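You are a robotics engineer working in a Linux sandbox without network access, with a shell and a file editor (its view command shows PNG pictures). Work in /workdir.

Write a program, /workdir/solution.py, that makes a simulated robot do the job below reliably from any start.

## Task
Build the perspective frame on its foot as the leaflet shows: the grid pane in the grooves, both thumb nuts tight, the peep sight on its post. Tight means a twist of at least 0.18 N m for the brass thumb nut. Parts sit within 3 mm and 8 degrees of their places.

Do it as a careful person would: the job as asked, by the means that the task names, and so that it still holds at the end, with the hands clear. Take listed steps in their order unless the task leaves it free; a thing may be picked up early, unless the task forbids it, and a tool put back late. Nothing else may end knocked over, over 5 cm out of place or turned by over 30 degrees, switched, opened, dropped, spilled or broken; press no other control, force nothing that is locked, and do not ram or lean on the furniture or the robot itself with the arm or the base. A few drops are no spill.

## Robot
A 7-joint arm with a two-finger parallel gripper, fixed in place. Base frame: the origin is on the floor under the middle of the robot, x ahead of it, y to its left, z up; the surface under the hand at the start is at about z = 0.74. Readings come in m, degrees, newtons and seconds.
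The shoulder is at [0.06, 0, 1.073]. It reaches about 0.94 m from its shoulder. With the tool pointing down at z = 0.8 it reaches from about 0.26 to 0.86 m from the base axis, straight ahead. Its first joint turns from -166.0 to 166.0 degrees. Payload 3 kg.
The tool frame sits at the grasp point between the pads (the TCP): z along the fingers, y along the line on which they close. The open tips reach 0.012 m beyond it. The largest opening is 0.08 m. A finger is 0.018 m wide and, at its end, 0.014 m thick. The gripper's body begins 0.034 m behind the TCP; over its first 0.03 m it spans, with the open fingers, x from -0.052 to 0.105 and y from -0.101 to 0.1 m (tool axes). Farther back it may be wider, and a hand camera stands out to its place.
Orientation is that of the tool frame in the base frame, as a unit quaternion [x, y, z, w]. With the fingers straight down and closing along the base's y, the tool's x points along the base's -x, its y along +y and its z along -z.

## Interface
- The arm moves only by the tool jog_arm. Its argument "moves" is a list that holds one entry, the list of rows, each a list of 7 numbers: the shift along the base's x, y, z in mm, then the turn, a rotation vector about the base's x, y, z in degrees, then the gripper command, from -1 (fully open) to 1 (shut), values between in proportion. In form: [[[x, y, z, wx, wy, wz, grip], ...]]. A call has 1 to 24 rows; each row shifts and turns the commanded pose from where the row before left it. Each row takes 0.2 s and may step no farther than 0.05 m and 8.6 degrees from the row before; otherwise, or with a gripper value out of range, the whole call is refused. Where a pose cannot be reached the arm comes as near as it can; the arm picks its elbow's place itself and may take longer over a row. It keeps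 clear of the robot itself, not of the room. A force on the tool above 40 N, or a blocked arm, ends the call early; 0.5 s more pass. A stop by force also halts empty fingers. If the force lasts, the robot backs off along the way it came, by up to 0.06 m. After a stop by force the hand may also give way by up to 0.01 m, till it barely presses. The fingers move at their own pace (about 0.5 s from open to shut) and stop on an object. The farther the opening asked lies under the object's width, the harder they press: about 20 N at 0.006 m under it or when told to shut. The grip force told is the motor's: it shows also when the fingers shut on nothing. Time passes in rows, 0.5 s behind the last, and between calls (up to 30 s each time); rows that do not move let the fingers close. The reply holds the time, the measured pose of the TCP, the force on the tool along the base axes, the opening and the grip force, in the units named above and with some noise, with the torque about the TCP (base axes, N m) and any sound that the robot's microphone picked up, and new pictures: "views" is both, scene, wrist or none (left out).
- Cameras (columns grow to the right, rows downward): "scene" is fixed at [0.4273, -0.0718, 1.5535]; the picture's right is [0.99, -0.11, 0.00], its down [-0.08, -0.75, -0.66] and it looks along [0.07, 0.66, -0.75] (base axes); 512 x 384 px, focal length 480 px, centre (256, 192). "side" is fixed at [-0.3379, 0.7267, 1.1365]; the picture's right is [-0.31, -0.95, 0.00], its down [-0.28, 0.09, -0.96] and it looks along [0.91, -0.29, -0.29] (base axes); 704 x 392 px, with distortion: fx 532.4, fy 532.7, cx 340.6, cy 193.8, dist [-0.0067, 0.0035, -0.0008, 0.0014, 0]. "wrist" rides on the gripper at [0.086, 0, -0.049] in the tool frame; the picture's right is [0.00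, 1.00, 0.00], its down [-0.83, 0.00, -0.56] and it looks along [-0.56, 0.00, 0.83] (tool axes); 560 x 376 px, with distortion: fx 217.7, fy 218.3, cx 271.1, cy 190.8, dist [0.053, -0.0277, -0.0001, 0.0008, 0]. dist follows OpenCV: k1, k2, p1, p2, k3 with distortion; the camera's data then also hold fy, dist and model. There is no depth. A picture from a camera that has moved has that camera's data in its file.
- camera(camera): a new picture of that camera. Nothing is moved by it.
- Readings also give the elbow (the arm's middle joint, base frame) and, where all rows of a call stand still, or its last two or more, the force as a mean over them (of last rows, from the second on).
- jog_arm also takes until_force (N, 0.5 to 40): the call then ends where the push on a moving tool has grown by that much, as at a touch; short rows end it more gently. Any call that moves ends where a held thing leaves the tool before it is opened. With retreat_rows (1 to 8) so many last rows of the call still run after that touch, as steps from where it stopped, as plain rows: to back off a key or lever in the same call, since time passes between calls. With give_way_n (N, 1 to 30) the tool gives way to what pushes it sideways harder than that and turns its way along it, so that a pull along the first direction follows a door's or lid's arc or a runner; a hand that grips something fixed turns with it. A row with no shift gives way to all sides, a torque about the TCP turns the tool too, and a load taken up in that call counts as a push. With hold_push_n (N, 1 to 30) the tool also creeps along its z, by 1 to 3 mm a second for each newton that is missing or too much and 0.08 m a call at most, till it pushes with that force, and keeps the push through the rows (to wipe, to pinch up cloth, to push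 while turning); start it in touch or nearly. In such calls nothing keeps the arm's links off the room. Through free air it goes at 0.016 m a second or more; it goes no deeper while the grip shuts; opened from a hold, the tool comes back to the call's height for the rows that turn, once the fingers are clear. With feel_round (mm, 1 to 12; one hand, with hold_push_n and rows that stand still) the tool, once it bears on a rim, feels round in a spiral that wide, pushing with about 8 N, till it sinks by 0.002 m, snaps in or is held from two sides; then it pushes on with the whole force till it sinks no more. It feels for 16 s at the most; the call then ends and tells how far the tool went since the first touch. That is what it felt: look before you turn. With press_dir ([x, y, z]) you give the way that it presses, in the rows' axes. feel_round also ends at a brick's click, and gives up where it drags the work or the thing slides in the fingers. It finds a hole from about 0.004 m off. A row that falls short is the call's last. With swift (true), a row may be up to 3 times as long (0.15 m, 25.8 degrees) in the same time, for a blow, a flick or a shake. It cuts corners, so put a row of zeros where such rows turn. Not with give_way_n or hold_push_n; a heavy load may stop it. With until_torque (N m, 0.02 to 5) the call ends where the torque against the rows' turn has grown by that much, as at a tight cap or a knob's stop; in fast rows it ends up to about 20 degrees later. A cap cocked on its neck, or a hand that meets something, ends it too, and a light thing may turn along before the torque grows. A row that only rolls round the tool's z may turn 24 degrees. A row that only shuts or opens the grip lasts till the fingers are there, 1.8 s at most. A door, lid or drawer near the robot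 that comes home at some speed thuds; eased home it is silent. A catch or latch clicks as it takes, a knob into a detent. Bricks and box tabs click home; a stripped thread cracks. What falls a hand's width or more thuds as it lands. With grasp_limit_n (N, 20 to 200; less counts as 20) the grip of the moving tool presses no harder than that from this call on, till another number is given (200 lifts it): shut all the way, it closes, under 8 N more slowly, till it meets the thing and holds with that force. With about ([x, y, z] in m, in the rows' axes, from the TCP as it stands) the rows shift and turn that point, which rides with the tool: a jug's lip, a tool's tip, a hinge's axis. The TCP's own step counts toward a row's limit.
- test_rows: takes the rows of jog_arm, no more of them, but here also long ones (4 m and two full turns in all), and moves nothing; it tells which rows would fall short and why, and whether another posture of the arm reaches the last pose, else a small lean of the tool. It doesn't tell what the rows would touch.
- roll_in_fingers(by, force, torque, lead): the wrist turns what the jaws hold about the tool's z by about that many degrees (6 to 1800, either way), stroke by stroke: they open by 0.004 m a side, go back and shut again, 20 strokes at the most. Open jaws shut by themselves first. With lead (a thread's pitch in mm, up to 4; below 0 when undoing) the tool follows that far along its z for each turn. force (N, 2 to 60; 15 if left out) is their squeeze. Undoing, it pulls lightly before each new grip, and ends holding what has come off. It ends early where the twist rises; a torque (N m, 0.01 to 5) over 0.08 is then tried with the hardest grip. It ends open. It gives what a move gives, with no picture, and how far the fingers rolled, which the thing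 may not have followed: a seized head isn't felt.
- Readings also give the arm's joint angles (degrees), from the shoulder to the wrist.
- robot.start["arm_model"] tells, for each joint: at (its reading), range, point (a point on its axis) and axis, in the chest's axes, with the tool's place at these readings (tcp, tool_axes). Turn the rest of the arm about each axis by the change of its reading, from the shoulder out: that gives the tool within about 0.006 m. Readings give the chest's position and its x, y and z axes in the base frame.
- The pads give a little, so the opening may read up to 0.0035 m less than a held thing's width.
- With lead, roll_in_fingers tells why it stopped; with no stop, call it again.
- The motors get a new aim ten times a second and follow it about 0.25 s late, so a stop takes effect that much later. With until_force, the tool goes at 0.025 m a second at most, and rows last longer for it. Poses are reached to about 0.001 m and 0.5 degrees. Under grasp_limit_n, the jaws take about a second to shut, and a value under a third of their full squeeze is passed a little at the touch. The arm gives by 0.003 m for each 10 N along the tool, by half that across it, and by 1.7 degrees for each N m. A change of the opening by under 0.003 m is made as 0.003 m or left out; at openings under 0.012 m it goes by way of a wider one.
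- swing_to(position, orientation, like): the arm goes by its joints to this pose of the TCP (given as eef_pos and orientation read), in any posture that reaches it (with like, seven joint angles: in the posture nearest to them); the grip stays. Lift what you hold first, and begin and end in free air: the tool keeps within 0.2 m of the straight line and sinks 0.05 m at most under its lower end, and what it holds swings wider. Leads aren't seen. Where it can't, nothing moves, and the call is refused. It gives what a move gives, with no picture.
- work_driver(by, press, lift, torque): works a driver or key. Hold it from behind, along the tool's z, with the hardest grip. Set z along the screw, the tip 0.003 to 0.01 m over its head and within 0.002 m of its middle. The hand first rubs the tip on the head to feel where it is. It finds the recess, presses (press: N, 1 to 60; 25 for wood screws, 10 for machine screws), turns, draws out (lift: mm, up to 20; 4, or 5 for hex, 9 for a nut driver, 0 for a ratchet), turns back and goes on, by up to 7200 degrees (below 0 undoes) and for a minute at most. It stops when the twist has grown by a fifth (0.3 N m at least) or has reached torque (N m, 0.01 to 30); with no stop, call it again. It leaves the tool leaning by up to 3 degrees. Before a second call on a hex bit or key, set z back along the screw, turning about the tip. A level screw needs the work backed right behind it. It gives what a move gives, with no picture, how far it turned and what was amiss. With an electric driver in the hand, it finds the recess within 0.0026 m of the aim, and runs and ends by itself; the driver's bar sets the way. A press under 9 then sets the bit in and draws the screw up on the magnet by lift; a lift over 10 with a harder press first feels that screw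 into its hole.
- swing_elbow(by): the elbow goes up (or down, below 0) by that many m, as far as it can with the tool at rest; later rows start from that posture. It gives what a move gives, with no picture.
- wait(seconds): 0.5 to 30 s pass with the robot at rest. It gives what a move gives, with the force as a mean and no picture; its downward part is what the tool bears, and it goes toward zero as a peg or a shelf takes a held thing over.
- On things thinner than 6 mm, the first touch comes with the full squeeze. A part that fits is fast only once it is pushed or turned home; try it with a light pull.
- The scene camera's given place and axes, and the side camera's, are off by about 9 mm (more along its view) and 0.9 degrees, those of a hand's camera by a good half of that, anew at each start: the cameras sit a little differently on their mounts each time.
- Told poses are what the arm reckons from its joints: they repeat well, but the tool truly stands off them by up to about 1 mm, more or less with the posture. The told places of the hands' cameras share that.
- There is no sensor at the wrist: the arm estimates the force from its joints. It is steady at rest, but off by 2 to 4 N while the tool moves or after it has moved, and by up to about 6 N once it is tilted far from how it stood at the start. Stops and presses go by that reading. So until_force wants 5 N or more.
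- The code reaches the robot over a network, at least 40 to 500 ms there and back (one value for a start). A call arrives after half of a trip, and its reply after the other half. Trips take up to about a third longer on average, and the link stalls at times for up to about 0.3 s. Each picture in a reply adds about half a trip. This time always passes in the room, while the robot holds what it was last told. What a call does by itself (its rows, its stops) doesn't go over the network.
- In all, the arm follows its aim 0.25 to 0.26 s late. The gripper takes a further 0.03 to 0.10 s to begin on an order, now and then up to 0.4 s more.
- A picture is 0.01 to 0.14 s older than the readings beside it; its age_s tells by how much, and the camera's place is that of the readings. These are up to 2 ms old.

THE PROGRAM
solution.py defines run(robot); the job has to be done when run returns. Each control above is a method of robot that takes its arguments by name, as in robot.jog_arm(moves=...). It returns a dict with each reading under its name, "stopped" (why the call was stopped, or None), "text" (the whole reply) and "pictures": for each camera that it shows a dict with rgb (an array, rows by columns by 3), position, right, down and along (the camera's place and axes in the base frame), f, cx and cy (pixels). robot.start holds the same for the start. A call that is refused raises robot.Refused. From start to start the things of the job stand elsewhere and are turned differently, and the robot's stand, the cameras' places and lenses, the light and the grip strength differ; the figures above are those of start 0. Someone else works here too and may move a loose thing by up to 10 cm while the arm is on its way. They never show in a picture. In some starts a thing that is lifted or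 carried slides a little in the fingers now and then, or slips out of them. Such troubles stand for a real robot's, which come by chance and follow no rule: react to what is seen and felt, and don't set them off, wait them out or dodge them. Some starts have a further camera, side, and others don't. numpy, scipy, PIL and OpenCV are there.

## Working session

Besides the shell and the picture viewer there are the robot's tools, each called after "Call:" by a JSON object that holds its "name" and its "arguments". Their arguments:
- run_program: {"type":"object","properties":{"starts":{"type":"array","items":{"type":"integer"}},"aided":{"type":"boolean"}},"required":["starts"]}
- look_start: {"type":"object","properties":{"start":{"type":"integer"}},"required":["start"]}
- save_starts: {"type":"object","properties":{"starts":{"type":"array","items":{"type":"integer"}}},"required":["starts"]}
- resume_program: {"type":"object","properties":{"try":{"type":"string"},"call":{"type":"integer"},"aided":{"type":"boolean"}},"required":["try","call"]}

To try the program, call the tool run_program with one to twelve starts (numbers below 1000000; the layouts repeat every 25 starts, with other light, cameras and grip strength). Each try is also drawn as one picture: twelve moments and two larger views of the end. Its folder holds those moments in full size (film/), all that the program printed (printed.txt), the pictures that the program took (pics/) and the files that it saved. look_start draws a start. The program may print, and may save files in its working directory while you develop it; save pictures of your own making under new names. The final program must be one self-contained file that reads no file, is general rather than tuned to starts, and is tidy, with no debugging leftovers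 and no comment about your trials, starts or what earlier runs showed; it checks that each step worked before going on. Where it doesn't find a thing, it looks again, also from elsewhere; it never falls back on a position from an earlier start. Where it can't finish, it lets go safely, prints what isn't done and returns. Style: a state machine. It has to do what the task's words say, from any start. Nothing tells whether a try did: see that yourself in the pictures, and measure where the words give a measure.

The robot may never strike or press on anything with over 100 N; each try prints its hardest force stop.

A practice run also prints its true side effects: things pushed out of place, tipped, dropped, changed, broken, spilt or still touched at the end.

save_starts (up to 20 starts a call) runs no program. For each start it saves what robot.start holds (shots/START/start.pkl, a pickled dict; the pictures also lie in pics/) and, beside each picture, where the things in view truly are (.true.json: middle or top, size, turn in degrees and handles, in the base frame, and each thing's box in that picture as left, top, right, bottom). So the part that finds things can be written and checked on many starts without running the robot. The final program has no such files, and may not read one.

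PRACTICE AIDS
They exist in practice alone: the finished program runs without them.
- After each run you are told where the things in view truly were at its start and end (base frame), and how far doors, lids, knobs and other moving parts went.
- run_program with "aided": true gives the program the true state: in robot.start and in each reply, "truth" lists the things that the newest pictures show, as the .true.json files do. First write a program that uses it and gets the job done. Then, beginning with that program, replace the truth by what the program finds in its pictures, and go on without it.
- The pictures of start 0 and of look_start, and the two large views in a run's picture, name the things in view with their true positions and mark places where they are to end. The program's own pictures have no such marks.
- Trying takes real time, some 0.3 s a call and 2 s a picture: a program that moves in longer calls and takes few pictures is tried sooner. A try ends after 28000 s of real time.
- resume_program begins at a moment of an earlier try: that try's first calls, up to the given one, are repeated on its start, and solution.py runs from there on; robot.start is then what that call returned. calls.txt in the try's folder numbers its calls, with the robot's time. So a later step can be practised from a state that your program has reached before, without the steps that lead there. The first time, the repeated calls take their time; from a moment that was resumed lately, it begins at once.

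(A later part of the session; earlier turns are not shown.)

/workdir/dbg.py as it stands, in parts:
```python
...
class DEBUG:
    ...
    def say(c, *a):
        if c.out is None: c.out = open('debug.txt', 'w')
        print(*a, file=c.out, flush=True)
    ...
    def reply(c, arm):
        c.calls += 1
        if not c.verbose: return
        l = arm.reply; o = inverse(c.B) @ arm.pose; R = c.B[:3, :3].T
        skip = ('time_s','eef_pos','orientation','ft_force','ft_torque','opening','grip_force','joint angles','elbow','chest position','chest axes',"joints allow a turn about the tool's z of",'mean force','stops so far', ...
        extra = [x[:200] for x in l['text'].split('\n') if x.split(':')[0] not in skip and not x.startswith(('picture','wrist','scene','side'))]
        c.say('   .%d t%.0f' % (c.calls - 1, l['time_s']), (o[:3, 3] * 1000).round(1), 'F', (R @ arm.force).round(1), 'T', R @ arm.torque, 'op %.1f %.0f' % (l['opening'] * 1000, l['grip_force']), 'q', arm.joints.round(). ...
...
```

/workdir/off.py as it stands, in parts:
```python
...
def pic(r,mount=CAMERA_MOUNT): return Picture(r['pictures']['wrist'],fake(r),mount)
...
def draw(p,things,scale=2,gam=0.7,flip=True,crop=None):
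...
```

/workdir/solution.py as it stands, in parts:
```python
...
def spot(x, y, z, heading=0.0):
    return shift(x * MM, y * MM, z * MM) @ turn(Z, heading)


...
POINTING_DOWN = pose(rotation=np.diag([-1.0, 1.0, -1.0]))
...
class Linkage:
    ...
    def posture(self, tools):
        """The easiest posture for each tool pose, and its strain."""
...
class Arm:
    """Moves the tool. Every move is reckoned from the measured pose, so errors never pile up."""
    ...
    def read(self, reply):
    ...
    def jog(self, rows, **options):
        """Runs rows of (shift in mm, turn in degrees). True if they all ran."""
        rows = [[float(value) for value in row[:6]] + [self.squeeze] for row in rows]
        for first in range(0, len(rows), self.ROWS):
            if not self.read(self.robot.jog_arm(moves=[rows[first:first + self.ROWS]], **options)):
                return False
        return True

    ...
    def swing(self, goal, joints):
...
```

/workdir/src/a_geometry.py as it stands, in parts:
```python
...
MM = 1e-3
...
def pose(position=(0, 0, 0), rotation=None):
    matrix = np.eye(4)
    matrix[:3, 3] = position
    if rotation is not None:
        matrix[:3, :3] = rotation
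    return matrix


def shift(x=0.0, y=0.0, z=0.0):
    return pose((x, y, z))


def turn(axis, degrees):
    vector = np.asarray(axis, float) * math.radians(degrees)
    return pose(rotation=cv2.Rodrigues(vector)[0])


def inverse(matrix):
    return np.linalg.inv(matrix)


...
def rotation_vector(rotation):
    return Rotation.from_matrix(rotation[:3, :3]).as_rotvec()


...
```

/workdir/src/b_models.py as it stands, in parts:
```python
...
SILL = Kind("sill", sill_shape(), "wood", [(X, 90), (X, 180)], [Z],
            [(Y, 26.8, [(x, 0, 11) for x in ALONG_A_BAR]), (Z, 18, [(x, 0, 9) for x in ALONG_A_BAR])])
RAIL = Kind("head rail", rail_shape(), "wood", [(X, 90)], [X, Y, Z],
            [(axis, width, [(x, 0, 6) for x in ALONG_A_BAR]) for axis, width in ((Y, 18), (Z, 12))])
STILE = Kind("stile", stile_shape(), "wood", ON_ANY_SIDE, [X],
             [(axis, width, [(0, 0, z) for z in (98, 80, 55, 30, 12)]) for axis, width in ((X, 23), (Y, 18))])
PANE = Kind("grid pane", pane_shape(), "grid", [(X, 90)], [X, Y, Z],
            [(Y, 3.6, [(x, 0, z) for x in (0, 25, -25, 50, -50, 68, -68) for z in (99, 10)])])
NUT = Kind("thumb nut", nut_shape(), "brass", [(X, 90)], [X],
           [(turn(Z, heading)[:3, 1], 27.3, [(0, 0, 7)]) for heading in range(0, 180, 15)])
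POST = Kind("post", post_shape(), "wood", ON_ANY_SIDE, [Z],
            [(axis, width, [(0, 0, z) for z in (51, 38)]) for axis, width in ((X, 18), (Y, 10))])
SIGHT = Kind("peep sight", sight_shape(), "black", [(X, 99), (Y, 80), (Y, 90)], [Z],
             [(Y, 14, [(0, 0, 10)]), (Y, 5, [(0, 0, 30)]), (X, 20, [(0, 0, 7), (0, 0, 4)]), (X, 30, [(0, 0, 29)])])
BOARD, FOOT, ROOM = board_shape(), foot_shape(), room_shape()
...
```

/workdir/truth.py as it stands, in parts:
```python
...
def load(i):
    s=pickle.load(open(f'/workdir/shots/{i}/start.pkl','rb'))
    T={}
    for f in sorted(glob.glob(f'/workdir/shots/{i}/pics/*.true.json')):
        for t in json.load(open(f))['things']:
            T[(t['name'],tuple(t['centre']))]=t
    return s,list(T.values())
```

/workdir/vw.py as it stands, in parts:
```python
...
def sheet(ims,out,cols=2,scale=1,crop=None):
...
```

```bash
cd /workdir && cat vw.py && python - <<'E'
import pickle
L=pickle.load(open('runs/010_start6/log.pkl','rb'))
for i,l in enumerate(L): print(i,l['call'],l['seat'],l['hold'] is not None,[n for n,_ in l['fits']])
print(L[10]['reply']['truth'])
E
```

```text
import sys,pickle,numpy as np
from PIL import Image
def sheet(ims,out,cols=2,scale=1,crop=None):
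    ims=[Image.fromarray(i) if isinstance(i,np.ndarray) else i for i in ims]
    if crop: ims=[i.crop(crop) for i in ims]
    ims=[i.resize((int(i.width*scale),int(i.height*scale)),Image.BICUBIC) for i in ims]
    w=max(i.width for i in ims);h=max(i.height for i in ims)
    W=Image.new('RGB',(w*cols,h*((len(ims)+cols-1)//cols)))
    for k,i in enumerate(ims): W.paste(i,((k%cols)*w,(k//cols)*h))
    W.save(out)
0 2 None False []
1 4 None False []
2 6 None False []
3 8 None False []
4 10 None False []
5 12 None False []
6 14 None False []
7 16 None False []
8 18 None False []
9 22 the sill False ['sill']
10 27 the sill True ['sill']
11 30 the sill True ['sill', 'foot']
12 35 the sill True ['sill', 'foot']
13 38 the sill True ['sill', 'foot']
14 43 the sill True ['sill', 'foot']
15 46 the sill True ['sill', 'foot']
16 52 the sill True ['sill', 'foot']
[{'name': 'lipped sill', 'centre': [0.45, 0.605, 0.806], 'size': [0.216, 0.027, 0.018], 'yaw': 45.0, 'tilt': 0, 'foot_top_z': [0.796, 0.815]}, {'name': 'head rail', 'centre': [0.403, 0.651, 0.758], 'size': [0.216, 0.018, 0.012], 'yaw': 45.0, 'tilt': 0, 'foot_top_z': [0.752, 0.764]}, {'name': 'grooved stile', 'centre': [0.32, 0.663, 0.807], 'size': [0.023, 0.018, 0.11], 'yaw': -45.0, 'tilt': 0, 'foot_top_z': [0.752, 0.862]}, {'name': 'grooved stile', 'centre': [0.391, 0.734, 0.807], 'size': [0.023, 0.018, 0.11], 'yaw': -45.0, 'tilt': 0, 'foot_top_z': [0.752, 0.862]}, {'name': 'grid pane', 'centre': [0.803, 0.378, 0.81], 'size': [0.163, 0.004, 0.109], 'yaw': -45.0, 'tilt': 0, 'foot_top_z': [0.756, 0.865]}, {'name': 'sight post', 'centre': [0.711, 0.343, 0.791], 'size': [0.018, 0.01, 0.071], 'yaw': -45.0, 'tilt': 0, 'foot_top_z': [0.756, 0.827]}, {'name': 'peep sight', 'centre': [0.738, 0.192, 0.774], 'size': [0.03, 0.014, 0.044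], 'yaw': -85.0, 'tilt': 0, 'foot_top_z': [0.752, 0.796]}, {'name': 'brass thumb nut', 'centre': [0.763, 0.235, 0.759], 'size': [0.028, 0.027, 0.014], 'yaw': -175.0, 'tilt': 0, 'foot_top_z': [0.752, 0.766]}, {'name': 'brass thumb nut', 'centre': [0.55, 0.318, 0.759], 'size': [0.028, 0.027, 0.014], 'yaw': -22.0, 'tilt': 0, 'foot_top_z': [0.752, 0.766]}, {'name': 'frame foot', 'centre': [0.569, 0.484, 0.835], 'size': [0.24, 0.19, 0.166], 'yaw': -45.0, 'tilt': 0, 'foot_top_z': [0.752, 0.918]}, {'name': 'frame parts board', 'centre': [0.569, 0.484, 0.757], 'size': [0.68, 0.31, 0.034], 'yaw': -45.0, 'tilt': 0, 'foot_top_z': [0.74, 0.774]}, {'name': 'perspective frame leaflet', 'centre': [0.749, 0.684, 0.873], 'size': [0.42, 0.193, 0.265], 'yaw': -45.0, 'tilt': 0, 'foot_top_z': [0.74, 1.005]}]
```

```bash
cd /workdir && cat > rv.py <<'E'
from off import *
SH={k.name:k.shape for k in (SILL,RAIL,STILE,PANE,NUT,POST,SIGHT)}; SH['foot']=FOOT
KD={k.name:k for k in (SILL,RAIL,STILE,PANE,NUT,POST,SIGHT)}
def load(run): return pickle.load(open(glob.glob('/workdir/runs/%s/log.pkl'%run)[0],'rb'))
def lp(l): return pic(l['reply'],l['mount'])
def bycall(L,c): return next(l for l in L if l['call']==c)
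if __name__=='__main__':
    L=load(sys.argv[1]); sc=float(os.environ.get('S',2)); ims=[]
    for c in sys.argv[2:]:
        raw=c.endswith('r'); l=bycall(L,int(c.rstrip('r')))
        ims.append(draw(lp(l),[] if raw else [(SH[n],T) for n,T in l['fits']],sc))
    sheet(ims,'v/a.png',cols=int(os.environ.get('C',1 if sc>=2 else 2)))
E
S=2.5 python rv.py 010_start6 30r 30
```

```text
(no output)
```

View /workdir/v/a.png

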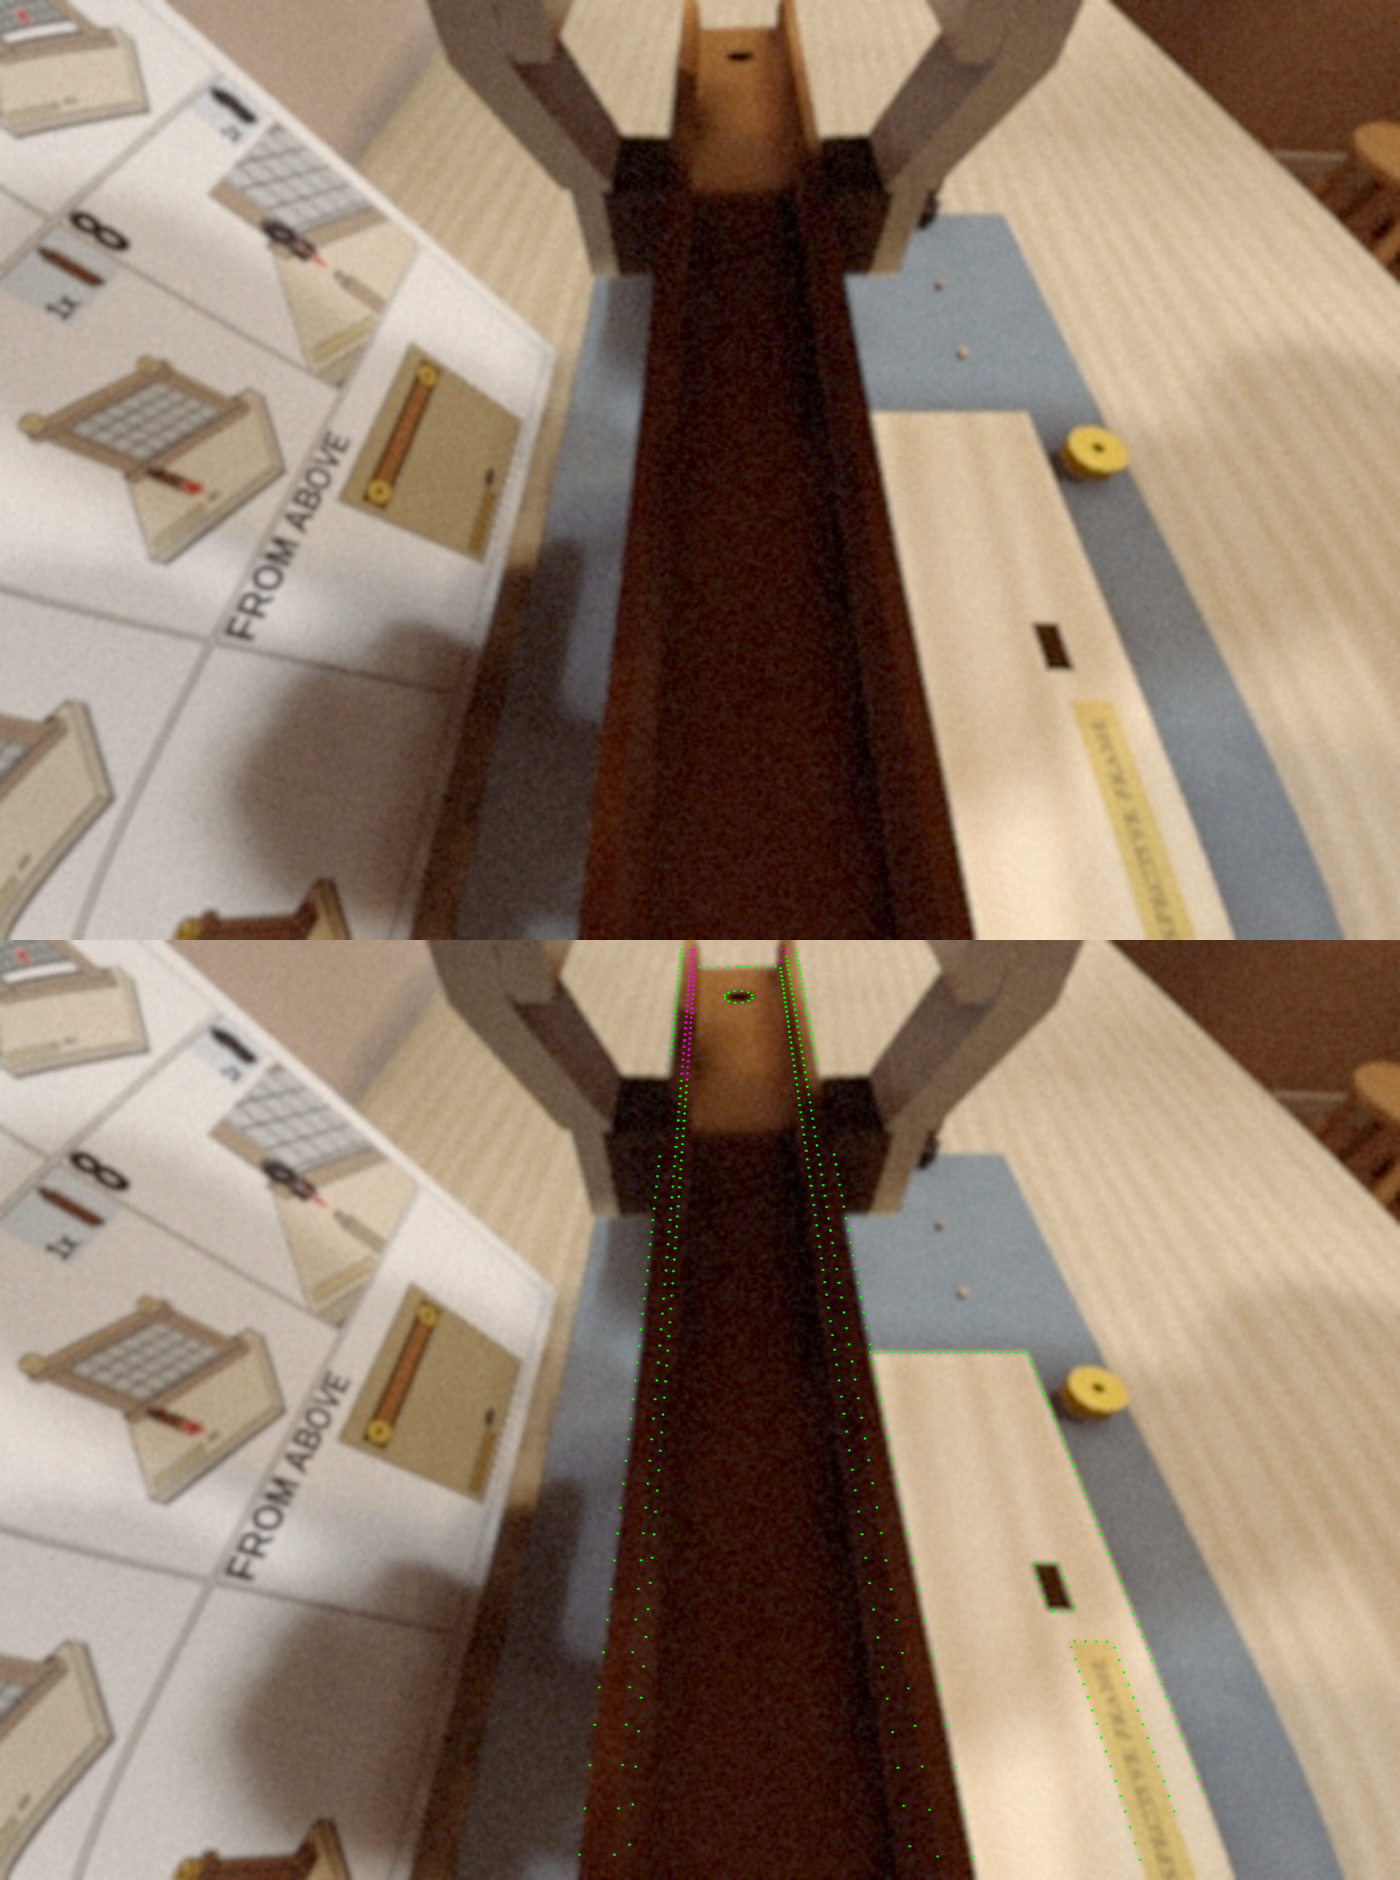

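```bash
cd /workdir && grep -h -o "stopped in row[^]]*" runs/010_start6/debug.txt | cut -c1-260 | sort | uniq -c | head -5; python - <<'E'
import pickle
L=pickle.load(open('runs/010_start6/log.pkl','rb'))
print(L[11]['board'].round(4), L[11]['reply']['eef_pos'], L[11]['reply']['orientation'])
E
cat > x1.py <<'E'

def run(robot):
    arm = Arm(robot); DEBUG.verbose = False
    B = shift(0.569, 0.484, 0.74) @ turn(Z, -45); R = B[:3, :3]
    goal = B @ spot(0, 60, 260) @ POINTING_DOWN
    arm.swing(goal, arm.linkage.posture(goal)[0][0])
    cmd = [goal]
    def show(tag):
        d = R.T @ (arm.pose[:3, 3] - cmd[0][:3, 3]) * 1000; r = R.T @ np.degrees(rotation_vector(arm.pose @ inverse(cmd[0])))
        DEBUG.say('%-14s t%.1f' % (tag, arm.reply['time_s']), d, r, 'F', (R.T @ arm.force).round(1), arm.joints)
    def go(tag, rows, **o):
        rows = [np.r_[R @ np.array(r[:3], float), R @ np.array((list(r[3:]) + [0, 0, 0])[:3], float)] for r in rows]
        for r in rows:
            cmd[0] = pose(cmd[0][:3, 3] + r[:3] * MM, cv2.Rodrigues(np.radians(r[3:]))[0] @ cmd[0][:3, :3])
        arm.jog(rows, **o); show(tag)
    show('swing')
    for k in range(3): go('zero', [(0, 0, 0)])
    for k in range(2): arm.read(robot.wait(seconds=2)); show('wait')
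    for k in range(12): go('x0.2', [(0.2, 0, 0)])
    for k in range(12): go('x-0.2', [(-0.2, 0, 0)])
    for k in range(8): go('y0.2', [(0, 0.2, 0)])
    for k in range(8): go('yaw0.1', [(0, 0, 0, 0, 0, 0.1)])
    for k in range(8): go('down4', [(0, 0, -4)])
    go('up', [(0, 0, 32)])
    for k in range(4): go('down8 slow', [(0, 0, -1)] * 8)
    go('up', [(0, 0, 32)])
    for k in range(4): go('down8 uf', [(0, 0, -8)], until_force=8)
    go('up', [(0, 0, 32)])
    for k in range(3):
        go('away', [(5, 5, 5)]); go('back', [(-5, -5, -5)]); go('zero x4', [(0, 0, 0)] * 4)
    for k in range(3):
        go('away', [(-5, -5, 5)]); go('back', [(5, 5, -5)])
        pts = np.array([[0, 0, 0]] + [[a * (-1) ** i] * 3 for i, a in enumerate((2, 1.5, 1, 0.6, 0.3))] + [[0, 0, 0]], float)
        go('dither', list(np.diff(pts, axis=0)))
    DEBUG.say(arm.reply['text'])
E
cat src/a_geometry.py dbg.py src/[b-d]_*.py x1.py > solution.py && python -c "import solution"
```

```text
      3 stopped in row 1: the force on the tool changed by as much as was asked; the commanded pos ["stopped in row 1: the force on the tool changed by as much as was asked; the commanded pose now lies on the row's line, as far along as the tool got"
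      1 stopped in row 3: it sank and bears again, or is held from two sides; the commanded pose i ['the tool went since the first touch: [0.0016, -0.0002, -0.0355
      1 stopped in row 3: it sank and bears again, or is held from two sides; the commanded pose i ['the tool went since the first touch: [0.0023, -0.0015, -0.0141
      1 stopped in row 3: it sank and bears again, or is held from two sides; the commanded pose i ['the tool went since the first touch: [0.0029, -0.0021, -0.0095
      3 stopped in row 3: it sank and bears again, or is held from two sides; the commanded pose is now the measured one'
[[ 7.068e-01  7.074e-01  1.000e-04  5.692e-01]
 [-7.074e-01  7.068e-01  0.000e+00  4.847e-01]
 [-0.000e+00 -1.000e-04  1.000e+00  7.399e-01]
 [ 0.000e+00  0.000e+00  0.000e+00  1.000e+00]] [0.6305, 0.507, 0.9465] [0.384, 0.924, -0.001, 0.0]
```

Call:
{"name": "run_program", "arguments": {"starts": [6,31], "aided": true}}

```text
start 6: the program ran to its end; ended at 81 s after 83 calls; force stops 0; side effects: none; picture: runs/011_start6/film.png
truly, at the start (base frame, m): lipped sill middle [0.449, 0.605, 0.761], turned 45.0 degrees; head rail middle [0.403, 0.651, 0.758], turned 45.0 degrees; grooved stile middle [0.32, 0.663, 0.807], turned -45.0 degrees; grooved stile middle [0.391, 0.734, 0.807], turned -45.0 degrees; grid pane middle [0.803, 0.378, 0.81], turned -45.0 degrees; sight post middle [0.711, 0.343, 0.791], turned -45.0 degrees; peep sight middle [0.738, 0.192, 0.774], turned -85.0 degrees; brass thumb nut middle [0.763, 0.235, 0.759], turned -175.0 degrees; brass thumb nut middle [0.55, 0.318, 0.759], turned -22.0 degrees
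truly, at the end (base frame, m): lipped sill middle [0.449, 0.605, 0.761], turned 45.0 degrees; head rail middle [0.403, 0.651, 0.758], turned 45.0 degrees; grooved stile middle [0.32, 0.663, 0.807], turned -45.0 degrees; grooved stile middle [0.391, 0.734, 0.807], turned -45.0 degrees; grid pane middle [0.803, 0.378, 0.81], turned -45.0 degrees; sight post middle [0.711, 0.343, 0.791], turned -45.0 degrees; peep sight middle [0.738, 0.192, 0.774], turned -85.0 degrees; brass thumb nut middle [0.763, 0.235, 0.759], turned -175.0 degrees; brass thumb nut middle [0.55, 0.318, 0.759], turned -22.0 degrees; frame foot middle [0.569, 0.484, 0.835], turned -45.0 degrees; frame parts board middle [0.569, 0.484, 0.757], turned -45.0 degrees; perspective frame leaflet middle [0.749, 0.684, 0.873], turned -45.0 degrees

start 31: the program ran to its end; ended at 100 s after 83 calls; force stops 0; side effects: none; picture: runs/011_start31/film.png
truly, at the start (base frame, m): lipped sill middle [0.449, 0.605, 0.761], turned 45.0 degrees; head rail middle [0.403, 0.651, 0.758], turned 45.0 degrees; grooved stile middle [0.32, 0.663, 0.807], turned -45.0 degrees; grooved stile middle [0.391, 0.734, 0.807], turned -45.0 degrees; grid pane middle [0.803, 0.378, 0.81], turned -45.0 degrees; sight post middle [0.711, 0.343, 0.791], turned -45.0 degrees; peep sight middle [0.738, 0.192, 0.774], turned -85.0 degrees; brass thumb nut middle [0.763, 0.235, 0.759], turned -175.0 degrees; brass thumb nut middle [0.55, 0.318, 0.759], turned -22.0 degrees
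truly, at the end (base frame, m): lipped sill middle [0.449, 0.605, 0.761], turned 45.0 degrees; head rail middle [0.403, 0.651, 0.758], turned 45.0 degrees; grooved stile middle [0.32, 0.663, 0.807], turned -45.0 degrees; grooved stile middle [0.391, 0.734, 0.807], turned -45.0 degrees; grid pane middle [0.803, 0.378, 0.81], turned -45.0 degrees; sight post middle [0.711, 0.343, 0.791], turned -45.0 degrees; peep sight middle [0.738, 0.192, 0.774], turned -85.0 degrees; brass thumb nut middle [0.763, 0.235, 0.759], turned -175.0 degrees; brass thumb nut middle [0.55, 0.318, 0.759], turned -22.0 degrees; frame foot middle [0.569, 0.484, 0.835], turned -45.0 degrees; frame parts board middle [0.569, 0.484, 0.757], turned -45.0 degrees; perspective frame leaflet middle [0.749, 0.684, 0.873], turned -45.0 degrees
```

```bash
cd /workdir && cut -c1-130 runs/011_start6/debug.txt
```

```text
   .0 t0 [ 194.4  330.8 1098. ] F [0. 0. 0.] T [0. 0. 0.] op 80.2 0 q [ 67 -36   1 148   0  67  68]  
swing          t3.2 [-0.28 -0.18  0.2 ] [ 0.09 -0.21 -0.03] F [-0.3 -1.7 -0.9] [43.8 45.2  0.  61.3 -0.2 73.4 88.8]
zero           t4.0 [-0.57 -0.32  0.3 ] [ 0.09 -0.21 -0.03] F [-0.2 -1.5 -0.9] [43.8 45.1 -0.1 61.4 -0.2 73.3 88.8]
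zero           t4.8 [-0.57 -0.32  0.3 ] [ 0.09 -0.21 -0.03] F [-0.3 -1.6 -0.9] [43.8 45.1 -0.1 61.4 -0.2 73.3 88.8]
zero           t5.6 [-0.57 -0.32  0.3 ] [ 0.09 -0.21 -0.03] F [-0.1 -1.4 -0.8] [43.8 45.1 -0.1 61.4 -0.2 73.3 88.8]
wait           t8.1 [-0.49 -0.39  0.3 ] [ 0.09 -0.21 -0.03] F [-0.  -1.6 -0.9] [43.8 45.1 -0.1 61.4 -0.2 73.3 88.8]
wait           t10.7 [-0.57 -0.32  0.3 ] [ 0.09 -0.21 -0.03] F [-0.3 -1.6 -0.8] [43.8 45.1 -0.1 61.4 -0.2 73.3 88.8]
x0.2           t11.5 [-0.77 -0.32  0.3 ] [ 0.09 -0.21 -0.03] F [-0.4 -1.6 -0.8] [43.8 45.1 -0.1 61.4 -0.2 73.3 88.8]
x0.2           t12.2 [0.24 0.32 0.2 ] [ 0.09 -0.21 -0.03] F [-1.3 -1.8 -0.9] [43.7 45.3 -0.1 61.1 -0.2 73.5 88.7]
x0.2           t13.0 [0.04 0.32 0.2 ] [ 0.09 -0.21 -0.03] F [-1.2 -1.9 -0.9] [43.7 45.3 -0.1 61.1 -0.2 73.4 88.7]
x0.2           t13.8 [-0.16  0.32  0.2 ] [ 0.09 -0.21 -0.03] F [-1.3 -1.9 -0.9] [43.7 45.3 -0.1 61.1 -0.2 73.4 88.7]
x0.2           t14.6 [-0.36  0.32  0.2 ] [ 0.09 -0.21 -0.03] F [-1.3 -1.7 -0.7] [43.7 45.3 -0.1 61.1 -0.2 73.4 88.7]
x0.2           t15.3 [-0.56  0.32  0.2 ] [ 0.09 -0.21 -0.03] F [-1.3 -1.7 -0.9] [43.7 45.3 -0.1 61.1 -0.2 73.4 88.7]
x0.2           t16.1 [-0.76  0.32  0.2 ] [ 0.09 -0.21 -0.03] F [-1.2 -1.8 -0.8] [43.7 45.3 -0.1 61.1 -0.2 73.4 88.7]
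x0.2           t16.9 [-0.96  0.32  0.2 ] [ 0.09 -0.21 -0.03] F [-1.1 -1.8 -1.1] [43.7 45.3 -0.1 61.1 -0.2 73.4 88.7]
x0.2           t17.7 [-0.32 -0.11  0.2 ] [ 0.09 -0.21 -0.03] F [-0.9 -2.1 -1.3] [43.6 45.2 -0.1 61.3 -0.2 73.4 88.7]
x0.2           t18.4 [-0.52 -0.11  0.2 ] [ 0.09 -0.21 -0.03] F [-1.  -2.  -1.3] [43.7 45.2 -0.1 61.3 -0.2 73.4 88.7]
x0.2           t19.2 [-0.72 -0.11  0.2 ] [ 0.09 -0.21 -0.03] F [-1.1 -2.2 -1.4] [43.7 45.2 -0.1 61.3 -0.2 73.4 88.7]
x0.2           t20.0 [-0.92 -0.11  0.2 ] [ 0.09 -0.21 -0.03] F [-1.  -2.1 -1.3] [43.7 45.2 -0.1 61.3 -0.2 73.4 88.7]
x-0.2          t20.8 [-0.72 -0.11  0.2 ] [ 0.09 -0.21 -0.03] F [-1.1 -2.  -1.3] [43.7 45.2 -0.1 61.3 -0.2 73.4 88.7]
x-0.2          t21.5 [-0.52 -0.11  0.2 ] [ 0.09 -0.21 -0.03] F [-1.3 -2.1 -1.3] [43.7 45.2 -0.1 61.3 -0.2 73.4 88.7]
x-0.2          t22.3 [-0.32 -0.11  0.2 ] [ 0.09 -0.21 -0.03] F [-1.  -1.8 -1.3] [43.7 45.2 -0.1 61.3 -0.2 73.4 88.7]
x-0.2          t23.1 [-0.12 -0.11  0.2 ] [ 0.09 -0.21 -0.03] F [-1.1 -2.1 -1.3] [43.7 45.2 -0.1 61.3 -0.2 73.4 88.7]
x-0.2          t23.9 [ 0.08 -0.11  0.2 ] [ 0.09 -0.21 -0.03] F [-0.9 -2.1 -1.1] [43.7 45.2 -0.1 61.3 -0.2 73.4 88.7]
x-0.2          t24.6 [-0.71  0.32  0.1 ] [ 0.09 -0.21 -0.03] F [-1.4 -1.8 -0.6] [43.7 45.3 -0.1 61.1 -0.2 73.5 88.7]
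x-0.2          t25.4 [-0.43  0.39  0.1 ] [ 0.09 -0.21 -0.03] F [-1.3 -1.8 -0.6] [43.7 45.3 -0.1 61.1 -0.2 73.5 88.7]
x-0.2          t26.2 [-0.23  0.39  0.1 ] [ 0.09 -0.21 -0.03] F [-1.4 -2.  -0.7] [43.7 45.3 -0.1 61.1 -0.2 73.5 88.7]
x-0.2          t26.9 [-0.03  0.39  0.1 ] [ 0.09 -0.21 -0.03] F [-1.2 -1.9 -0.7] [43.7 45.3 -0.1 61.1 -0.2 73.5 88.7]
x-0.2          t27.7 [0.24 0.32 0.1 ] [ 0.09 -0.21 -0.03] F [-1.1 -1.8 -0.5] [43.7 45.3 -0.1 61.1 -0.2 73.5 88.7]
x-0.2          t28.5 [0.37 0.39 0.1 ] [ 0.09 -0.21 -0.03] F [-1.3 -2.  -0.6] [43.7 45.3 -0.1 61.1 -0.2 73.5 88.7]
x-0.2          t29.3 [0.64 0.32 0.1 ] [ 0.09 -0.21 -0.03] F [-1.4 -1.8 -0.5] [43.7 45.3 -0.1 61.1 -0.2 73.5 88.7]
y0.2           t30.1 [0.57 0.19 0.1 ] [ 0.09 -0.21 -0.03] F [-1.3 -1.9 -0.6] [43.7 45.3 -0.1 61.1 -0.2 73.5 88.7]
y0.2           t30.8 [ 0.57 -0.01  0.1 ] [ 0.09 -0.21 -0.03] F [-1.4 -1.8 -0.7] [43.7 45.3 -0.1 61.1 -0.2 73.5 88.7]
y0.2           t31.6 [-0.28 -0.07  0.1 ] [ 0.09 -0.21 -0.03] F [-1.3 -1.6 -0.1] [43.8 45.4 -0.1 60.9 -0.2 73.5 88.8]
y0.2           t32.4 [-0.35 -0.2   0.1 ] [ 0.09 -0.21 -0.03] F [-1.4 -1.4 -0.1] [43.8 45.4 -0.1 60.9 -0.2 73.5 88.8]
y0.2           t33.1 [-0.35 -0.4   0.1 ] [ 0.09 -0.21 -0.03] F [-1.5 -1.5 -0.2] [43.8 45.4 -0.1 60.9 -0.2 73.5 88.8]
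y0.2           t33.9 [-0.35 -0.6   0.1 ] [ 0.09 -0.21 -0.03] F [-1.3 -1.4 -0.2] [43.8 45.4 -0.1 60.9 -0.2 73.5 88.8]
y0.2           t34.7 [-0.35 -0.8   0.1 ] [ 0.09 -0.21 -0.03] F [-1.3 -1.6 -0.1] [43.8 45.4 -0.1 60.9 -0.2 73.5 88.8]
y0.2           t35.5 [-0.35 -1.    0.1 ] [ 0.09 -0.21 -0.03] F [-1.4 -1.4  0. ] [43.8 45.4 -0.1 60.9 -0.2 73.5 88.8]
yaw0.1         t36.2 [-0.35 -1.    0.1 ] [ 0.09 -0.21 -0.13] F [-1.3 -1.3 -0.2] [43.8 45.4 -0.1 60.9 -0.2 73.5 88.8]
yaw0.1         t37.0 [-0.35 -1.    0.1 ] [ 0.09 -0.21 -0.23] F [-1.3 -1.4 -0.1] [43.8 45.4 -0.1 60.9 -0.2 73.5 88.8]
yaw0.1         t37.8 [-0.35 -1.    0.1 ] [ 0.09 -0.21 -0.33] F [-1.3 -1.4 -0.2] [43.8 45.4 -0.1 60.9 -0.2 73.5 88.8]
yaw0.1         t38.6 [-0.21 -1.    0.1 ] [ 0.09 -0.21  0.08] F [-1.2 -1.5 -0.8] [43.7 45.4  0.  60.9 -0.2 73.5 88.3]
yaw0.1         t39.3 [-0.35 -1.    0.1 ] [ 0.09 -0.21 -0.02] F [-1.2 -1.6 -0.8] [43.7 45.4  0.  60.9 -0.2 73.5 88.3]
yaw0.1         t40.1 [-0.35 -1.    0.1 ] [ 0.09 -0.21 -0.12] F [-1.2 -1.5 -0.6] [43.7 45.4  0.  60.9 -0.2 73.5 88.3]
yaw0.1         t40.9 [-0.35 -1.    0.1 ] [ 0.09 -0.21 -0.22] F [-1.2 -1.6 -0.7] [43.7 45.4  0.  60.9 -0.2 73.5 88.3]
yaw0.1         t41.7 [-0.35 -1.    0.1 ] [ 0.09 -0.21 -0.32] F [-1.1 -1.6 -0.8] [43.7 45.4  0.  60.9 -0.2 73.5 88.3]
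down4          t42.4 [-0.28 -0.79 -0.3 ] [ 0.09 -0.21 -0.32] F [-1.1 -1.3 -1.4] [43.7 45.6  0.  61.4 -0.2 73.  88.3]
down4          t43.2 [-0.49 -0.86  0.3 ] [ 0.09 -0.21 -0.32] F [-1.  -1.1 -1.8] [43.7 45.6  0.  61.7 -0.2 72.6 88.3]
down4          t44.0 [-0.28 -0.93  0.2 ] [ 0.09 -0.21 -0.32] F [-1.   0.  -1.6] [43.7 45.7  0.  62.1 -0.2 72.  88.3]
down4          t44.8 [-0.21 -0.86  0.  ] [ 0.09 -0.21 -0.32] F [-1.5 -0.1 -1. ] [43.7 45.9  0.  62.5 -0.2 71.5 88.3]
down4          t45.5 [-0.35 -0.72 -0.5 ] [ 0.09 -0.21 -0.32] F [-1.1 -0.6 -0.3] [43.7 46.1  0.  62.8 -0.2 71.  88.3]
down4          t46.3 [-0.49 -0.72  0.4 ] [ 0.09 -0.21 -0.32] F [-1.1  0.  -1. ] [43.7 46.2  0.  63.1 -0.2 70.6 88.3]
down4          t47.1 [-0.42 -0.79  0.2 ] [ 0.09 -0.21 -0.32] F [-2.8 -0.5 -1. ] [43.7 46.3  0.  63.5 -0.2 70.1 88.3]
down4          t47.9 [-0.35 -0.72 -0.5 ] [ 0.09 -0.21 -0.32] F [-2.8 -0.6 -1.8] [43.7 46.5  0.  63.7 -0.2 69.6 88.3]
up             t48.6 [-0.49 -1.    0.2 ] [ 0.04 -0.11  0.15] F [ 0.6 -1.1 -1. ] [43.6 45.6  0.1 60.6 -0.2 73.8 87.8]
down8 slow     t50.8 [-0.49 -0.44 -0.3 ] [-0.11 -0.04  0.15] F [-0.3 -1.1 -1. ] [43.6 46.   0.1 61.2 -0.1 72.9 87.8]
down8 slow     t53.0 [-0.42 -0.36 -0.4 ] [-0.11 -0.04  0.15] F [-1.3 -0.4 -0.8] [43.6 46.2  0.1 62.  -0.1 71.9 87.8]
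down8 slow     t55.1 [-0.28 -0.51 -0.2 ] [-0.11 -0.04  0.15] F [-1.  -1.3 -1.2] [43.6 46.4  0.1 62.7 -0.1 70.9 87.8]
down8 slow     t57.3 [-0.42 -0.22 -0.2 ] [0.   0.   0.15] F [-1.3 -1.2 -0.2] [43.6 46.8  0.1 63.3 -0.1 70.  87.8]
up             t58.1 [-0.35 -0.58 -0.6 ] [-0.11 -0.04  0.15] F [-0.5 -1.8 -0.5] [43.6 45.7  0.1 60.5 -0.1 73.9 87.8]
down8 uf       t59.0 [-0.42 -0.36 -0.2 ] [-0.11 -0.04  0.15] F [-0.4 -1.4 -1.1] [43.6 46.   0.1 61.1 -0.1 72.9 87.8]
down8 uf       t59.9 [-0.42 -0.22  0.2 ] [0.   0.   0.15] F [-0.6 -2.1 -1.4] [43.6 46.2  0.1 61.9 -0.1 72.  87.8]
down8 uf       t60.8 [ 0.14 -0.79  0.1 ] [-0.11 -0.04  0.15] F [ 0.3 -1.  -1.6] [43.6 46.4  0.1 62.7 -0.1 70.9 87.7]
down8 uf       t61.7 [ 0.28 -0.22 -0.2 ] [0.   0.   0.15] F [-0.8 -0.6 -1.7] [43.6 46.8  0.1 63.3 -0.1 69.9 87.7]
up             t62.5 [ 0.14 -0.79  0.  ] [-0.11 -0.04  0.15] F [-0.4  0.1 -1.3] [43.6 45.6  0.1 60.6 -0.1 73.9 87.7]
away           t63.2 [ 0.3 -0.2 -0.2] [0.   0.   0.15] F [-0.8 -2.2 -2. ] [43.3 47.4  0.1 56.9 -0.1 75.8 87.3]
back           t64.0 [-0.57 -0.65  0.1 ] [0.   0.   0.15] F [-1.  -2.  -1.4] [43.7 45.6  0.1 60.7 -0.1 73.7 87.8]
zero x4        t65.4 [-0.57 -0.65  0.  ] [0.   0.   0.15] F [-0.8 -2.1 -1.5] [43.6 45.6  0.1 60.6 -0.1 73.8 87.8]
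away           t66.2 [ 0.02 -0.63  0.1 ] [0.   0.   0.15] F [-0.5 -2.8 -0.3] [43.3 47.3  0.1 56.9  0.  75.8 87.3]
back           t66.9 [-0.42 -0.93  0.2 ] [0.   0.   0.15] F [-1.1 -2.6 -0.7] [43.6 45.6  0.1 60.7 -0.1 73.8 87.8]
zero x4        t68.3 [-0.42 -0.93  0.1 ] [0.   0.   0.15] F [-0.7 -2.7 -0.9] [43.6 45.6  0.1 60.6 -0.1 73.8 87.7]
away           t69.1 [-0.19 -0.98 -0.7 ] [-0.11 -0.04  0.15] F [-0.8 -1.5 -1.9] [43.3 47.2  0.1 57.2  0.  75.6 87.3]
back           t69.8 [ 0.14 -0.36  0.4 ] [ 0.04 -0.11  0.15] F [-0.6  0.  -2.4] [43.6 45.7  0.1 60.5 -0.1 73.9 87.7]
zero x4        t71.2 [ 0.14 -0.36  0.1 ] [0.   0.   0.15] F [-0.7 -0.1 -2.4] [43.6 45.7  0.1 60.4 -0.1 73.9 87.7]
away           t72.0 [ 0.47 -0.74  0.4 ] [0.   0.   0.15] F [-0.1 -0.6 -1.8] [43.9 43.9  0.1 62.8 -0.1 73.3 88.1]
back           t72.8 [-0.14 -0.36  0.3 ] [0.   0.   0.15] F [-0.9 -3.5 -0.3] [43.6 45.7  0.1 60.4 -0.1 73.9 87.7]
dither         t74.5 [0.  0.2 0.2] [0.   0.   0.15] F [-0.1 -2.8 -0.8] [43.6 45.9  0.1 60.1 -0.1 74.1 87.7]
away           t75.3 [ 0.62 -0.88  0.  ] [0.   0.   0.15] F [-0.8 -1.6 -1. ] [43.9 43.9  0.1 62.8 -0.1 73.3 88.1]
back           t76.1 [-0.42 -0.36  0.1 ] [-0.11 -0.04  0.15] F [-0.2 -2.2 -1.6] [43.7 45.8  0.1 60.3 -0.1 74.  87.7]
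dither         t77.9 [-0.07 -0.58 -0.3 ] [0.   0.   0.15] F [-1.  -1.6 -2.4] [43.6 45.7  0.1 60.6 -0.1 73.8 87.7]
away           t78.7 [ 0.26 -1.23  0.2 ] [0.   0.   0.15] F [-1.  -2.1 -1.9] [44.  43.8  0.1 62.9 -0.1 73.3 88.1]
back           t79.4 [ 0.07 -0.72  0.3 ] [-0.11 -0.04  0.15] F [-1.7 -1.6 -0.2] [43.6 45.7  0.1 60.4 -0.1 73.9 87.7]
dither         t81.2 [ 0.07 -0.44  0.3 ] [0.   0.   0.15] F [-1.1 -1.   0.2] [43.6 45.7  0.1 60.4 -0.1 73.9 87.7]
time_s: 81.2
eef_pos: [0.6123, 0.5272, 1.0003]
orientation: [0.375, 0.927, 0.0, 0.0]
ft_force: [-1.5, 0.1, 0.2]
ft_torque: [-0.12, -0.14, -0.02]
opening: 0.0802
grip_force: 0.0
joint angles: [43.6, 45.7, 0.1, 60.4, -0.1, 73.9, 87.7]
elbow: [0.265, 0.1962, 1.2339]
joints allow a turn about the tool's z of: [30.0, -310.0]
chest position: [0.0002, 0.0001, 1.0729]
chest axes: [[1.0, 0.0, 0.0], [0.0, 1.0, 0.0], [0.0, 0.0, 1.0]]
```

```bash
cd /workdir && sed -n 2,60p runs/011_start31/debug.txt | cut -c1-62; cat > x1.py <<'E'

def run(robot):
    arm = Arm(robot); DEBUG.verbose = False
    B = shift(0.569, 0.484, 0.74) @ turn(Z, -45); R = np.eye(3)
    goal = pose((0.61, 0.52, 1.0), B[:3, :3]) @ POINTING_DOWN
    arm.swing(goal, arm.linkage.posture(goal)[0][0])
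    cmd = [goal]; rec = []
    def go(tag, rows, **o):
        rows = [np.r_[R @ np.array(r[:3], float), R @ np.array((list(r[3:]) + [0, 0, 0])[:3], float)] for r in rows]
        for r in rows:
            cmd[0] = pose(cmd[0][:3, 3] + r[:3] * MM, cv2.Rodrigues(np.radians(r[3:]))[0] @ cmd[0][:3, :3])
        arm.jog(rows, **o); rec.append((tag, cmd[0], arm.pose, arm.joints, arm.force))
    go('zero', [(0, 0, 0)])
    for ax in range(6):
        for sign in (1, -1):
            for k in range(30): go('ax%d' % ax, [np.eye(6)[ax] * sign * (0.2 if ax < 3 else 0.1)])
    pickle.dump(rec, open('rec.pkl', 'wb'))
E
cat src/a_geometry.py dbg.py src/[b-d]_*.py x1.py > solution.py && python -c "import solution"
```

```text
swing          t3.0 [ 0.49  0.32 -0.4 ] [-0.04  0.11 -0.03] F 
zero           t4.0 [-0.07  0.17 -0.2 ] [-0.11 -0.04  0.08] F 
zero           t5.0 [-0.07  0.17 -0.2 ] [-0.11 -0.04  0.08] F 
zero           t6.0 [-0.07  0.17 -0.2 ] [-0.11 -0.04  0.08] F 
wait           t8.8 [-0.07  0.17 -0.2 ] [-0.11 -0.04  0.08] F 
wait           t11.6 [-0.07  0.17 -0.2 ] [-0.11 -0.04  0.08] F
x0.2           t12.6 [-0.27  0.17 -0.2 ] [-0.11 -0.04  0.08] F
x0.2           t13.6 [-0.47  0.17 -0.2 ] [-0.11 -0.04  0.08] F
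x0.2           t14.5 [-0.67  0.17 -0.2 ] [-0.11 -0.04  0.08] F
x0.2           t15.5 [-0.87  0.17 -0.2 ] [-0.11 -0.04  0.08] F
x0.2           t16.5 [-0.01 -0.46  0.  ] [-0.11 -0.04  0.08] F
x0.2           t17.5 [-0.35 -0.46  0.  ] [-0.11 -0.04  0.08] F
x0.2           t18.5 [-0.55 -0.46  0.  ] [-0.11 -0.04  0.08] F
x0.2           t19.6 [-0.75 -0.46  0.  ] [-0.11 -0.04  0.08] F
x0.2           t20.5 [-0.95 -0.46  0.  ] [-0.11 -0.04  0.08] F
x0.2           t21.5 [-0.52  0.46 -0.3 ] [-0.11 -0.04  0.08] F
x0.2           t22.5 [-0.79  0.53 -0.2 ] [-0.11 -0.04  0.08] F
x0.2           t23.5 [-0.99  0.53 -0.2 ] [-0.11 -0.04  0.08] F
x-0.2          t24.6 [-0.79  0.53 -0.2 ] [-0.11 -0.04  0.08] F
x-0.2          t25.6 [-0.59  0.53 -0.2 ] [-0.11 -0.04  0.08] F
x-0.2          t26.6 [-0.39  0.53 -0.2 ] [-0.11 -0.04  0.08] F
x-0.2          t27.6 [-0.19  0.53 -0.2 ] [-0.11 -0.04  0.08] F
x-0.2          t28.6 [-0.55 -0.32  0.  ] [-0.11 -0.04  0.08] F
x-0.2          t29.6 [-0.28 -0.39 -0.1 ] [-0.11 -0.04  0.08] F
x-0.2          t30.6 [-0.08 -0.39 -0.1 ] [-0.11 -0.04  0.08] F
x-0.2          t31.6 [ 0.12 -0.39 -0.1 ] [-0.11 -0.04  0.08] F
x-0.2          t32.6 [-0.46  0.1  -0.3 ] [-0.11 -0.04  0.08] F
x-0.2          t33.5 [-0.19  0.17 -0.2 ] [-0.11 -0.04  0.08] F
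x-0.2          t34.5 [ 0.01  0.17 -0.2 ] [-0.11 -0.04  0.08] F
x-0.2          t35.5 [ 0.21  0.17 -0.2 ] [-0.11 -0.04  0.08] F
y0.2           t36.5 [ 0.21 -0.03 -0.2 ] [-0.11 -0.04  0.08] F
y0.2           t37.5 [ 0.21 -0.23 -0.2 ] [-0.11 -0.04  0.08] F
y0.2           t38.5 [ 0.21 -0.43 -0.2 ] [-0.11 -0.04  0.08] F
y0.2           t39.5 [ 0.21 -0.63 -0.2 ] [-0.11 -0.04  0.08] F
y0.2           t40.5 [ 0.21 -0.83 -0.2 ] [-0.11 -0.04  0.08] F
y0.2           t41.5 [ 0.21 -1.03 -0.2 ] [-0.11 -0.04  0.08] F
y0.2           t42.5 [ 0.21 -1.23 -0.2 ] [-0.11 -0.04  0.08] F
y0.2           t43.5 [-0.   -0.51  0.2 ] [-0.11 -0.04  0.08] F
yaw0.1         t44.5 [-0.   -0.51  0.2 ] [-0.11 -0.04 -0.02] F
yaw0.1         t45.5 [-0.   -0.51  0.2 ] [-0.11 -0.04 -0.12] F
yaw0.1         t46.5 [-0.   -0.51  0.2 ] [-0.11 -0.04 -0.22] F
yaw0.1         t47.6 [-0.   -0.51  0.2 ] [-0.11 -0.04 -0.32] F
yaw0.1         t48.6 [ 0.14 -0.51  0.2 ] [-0.11 -0.04  0.09] F
yaw0.1         t49.7 [-0.   -0.51  0.2 ] [-0.11 -0.04 -0.01] F
yaw0.1         t50.7 [-0.   -0.51  0.2 ] [-0.11 -0.04 -0.11] F
yaw0.1         t51.7 [-0.   -0.51  0.2 ] [-0.15  0.06 -0.21] F
down4          t52.7 [ 0.42 -0.51  0.2 ] [-0.15  0.06 -0.21] F
down4          t53.7 [-0.   -0.51  0.4 ] [-0.15  0.06 -0.21] F
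down4          t54.7 [-0.07 -0.44  0.3 ] [-0.15  0.06 -0.21] F
down4          t55.7 [ 0.28 -0.51  0.4 ] [-0.11 -0.04 -0.21] F
down4          t56.7 [ 0.14 -0.51  0.1 ] [-0.11 -0.04 -0.21] F
down4          t57.7 [ 0.28 -0.65 -0.4 ] [-0.15  0.06 -0.21] F
down4          t58.7 [ 0.28 -0.36  0.2 ] [-0.15  0.06 -0.21] F
down4          t59.7 [ 0.35 -0.29  0.2 ] [-0.11 -0.04 -0.21] F
up             t60.7 [ 0.28 -0.51 -0.3 ] [-0.11 -0.04 -0.21] F
down8 slow     t63.1 [ 0.42 -0.22  0.5 ] [-0.11 -0.04 -0.21] F
down8 slow     t65.5 [-0.07 -1.    0.7 ] [-0.11 -0.04 -0.21] F
down8 slow     t67.9 [ 0.14 -0.93  0.  ] [-0.15  0.06 -0.21] F
down8 slow     t70.3 [ 0.35 -0.58 -0.1 ] [-0.11 -0.04 -0.21] F
```

Call:
{"name": "run_program", "arguments": {"starts": [6], "aided": true}}

```text
start 6: the program ran to its end; ended at 283 s after 362 calls; force stops 0; side effects: none; picture: runs/012_start6/film.png
truly, at the start (base frame, m): lipped sill middle [0.449, 0.605, 0.761], turned 45.0 degrees; head rail middle [0.403, 0.651, 0.758], turned 45.0 degrees; grooved stile middle [0.32, 0.663, 0.807], turned -45.0 degrees; grooved stile middle [0.391, 0.734, 0.807], turned -45.0 degrees; grid pane middle [0.803, 0.378, 0.81], turned -45.0 degrees; sight post middle [0.711, 0.343, 0.791], turned -45.0 degrees; peep sight middle [0.738, 0.192, 0.774], turned -85.0 degrees; brass thumb nut middle [0.763, 0.235, 0.759], turned -175.0 degrees; brass thumb nut middle [0.55, 0.318, 0.759], turned -22.0 degrees
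truly, at the end (base frame, m): lipped sill middle [0.449, 0.605, 0.761], turned 45.0 degrees; head rail middle [0.403, 0.651, 0.758], turned 45.0 degrees; grooved stile middle [0.32, 0.663, 0.807], turned -45.0 degrees; grooved stile middle [0.391, 0.734, 0.807], turned -45.0 degrees; grid pane middle [0.803, 0.378, 0.81], turned -45.0 degrees; sight post middle [0.711, 0.343, 0.791], turned -45.0 degrees; peep sight middle [0.738, 0.192, 0.774], turned -85.0 degrees; brass thumb nut middle [0.763, 0.235, 0.759], turned -175.0 degrees; brass thumb nut middle [0.55, 0.318, 0.759], turned -22.0 degrees; frame foot middle [0.569, 0.484, 0.835], turned -45.0 degrees; frame parts board middle [0.569, 0.484, 0.757], turned -45.0 degrees; perspective frame leaflet middle [0.749, 0.684, 0.873], turned -45.0 degrees
```

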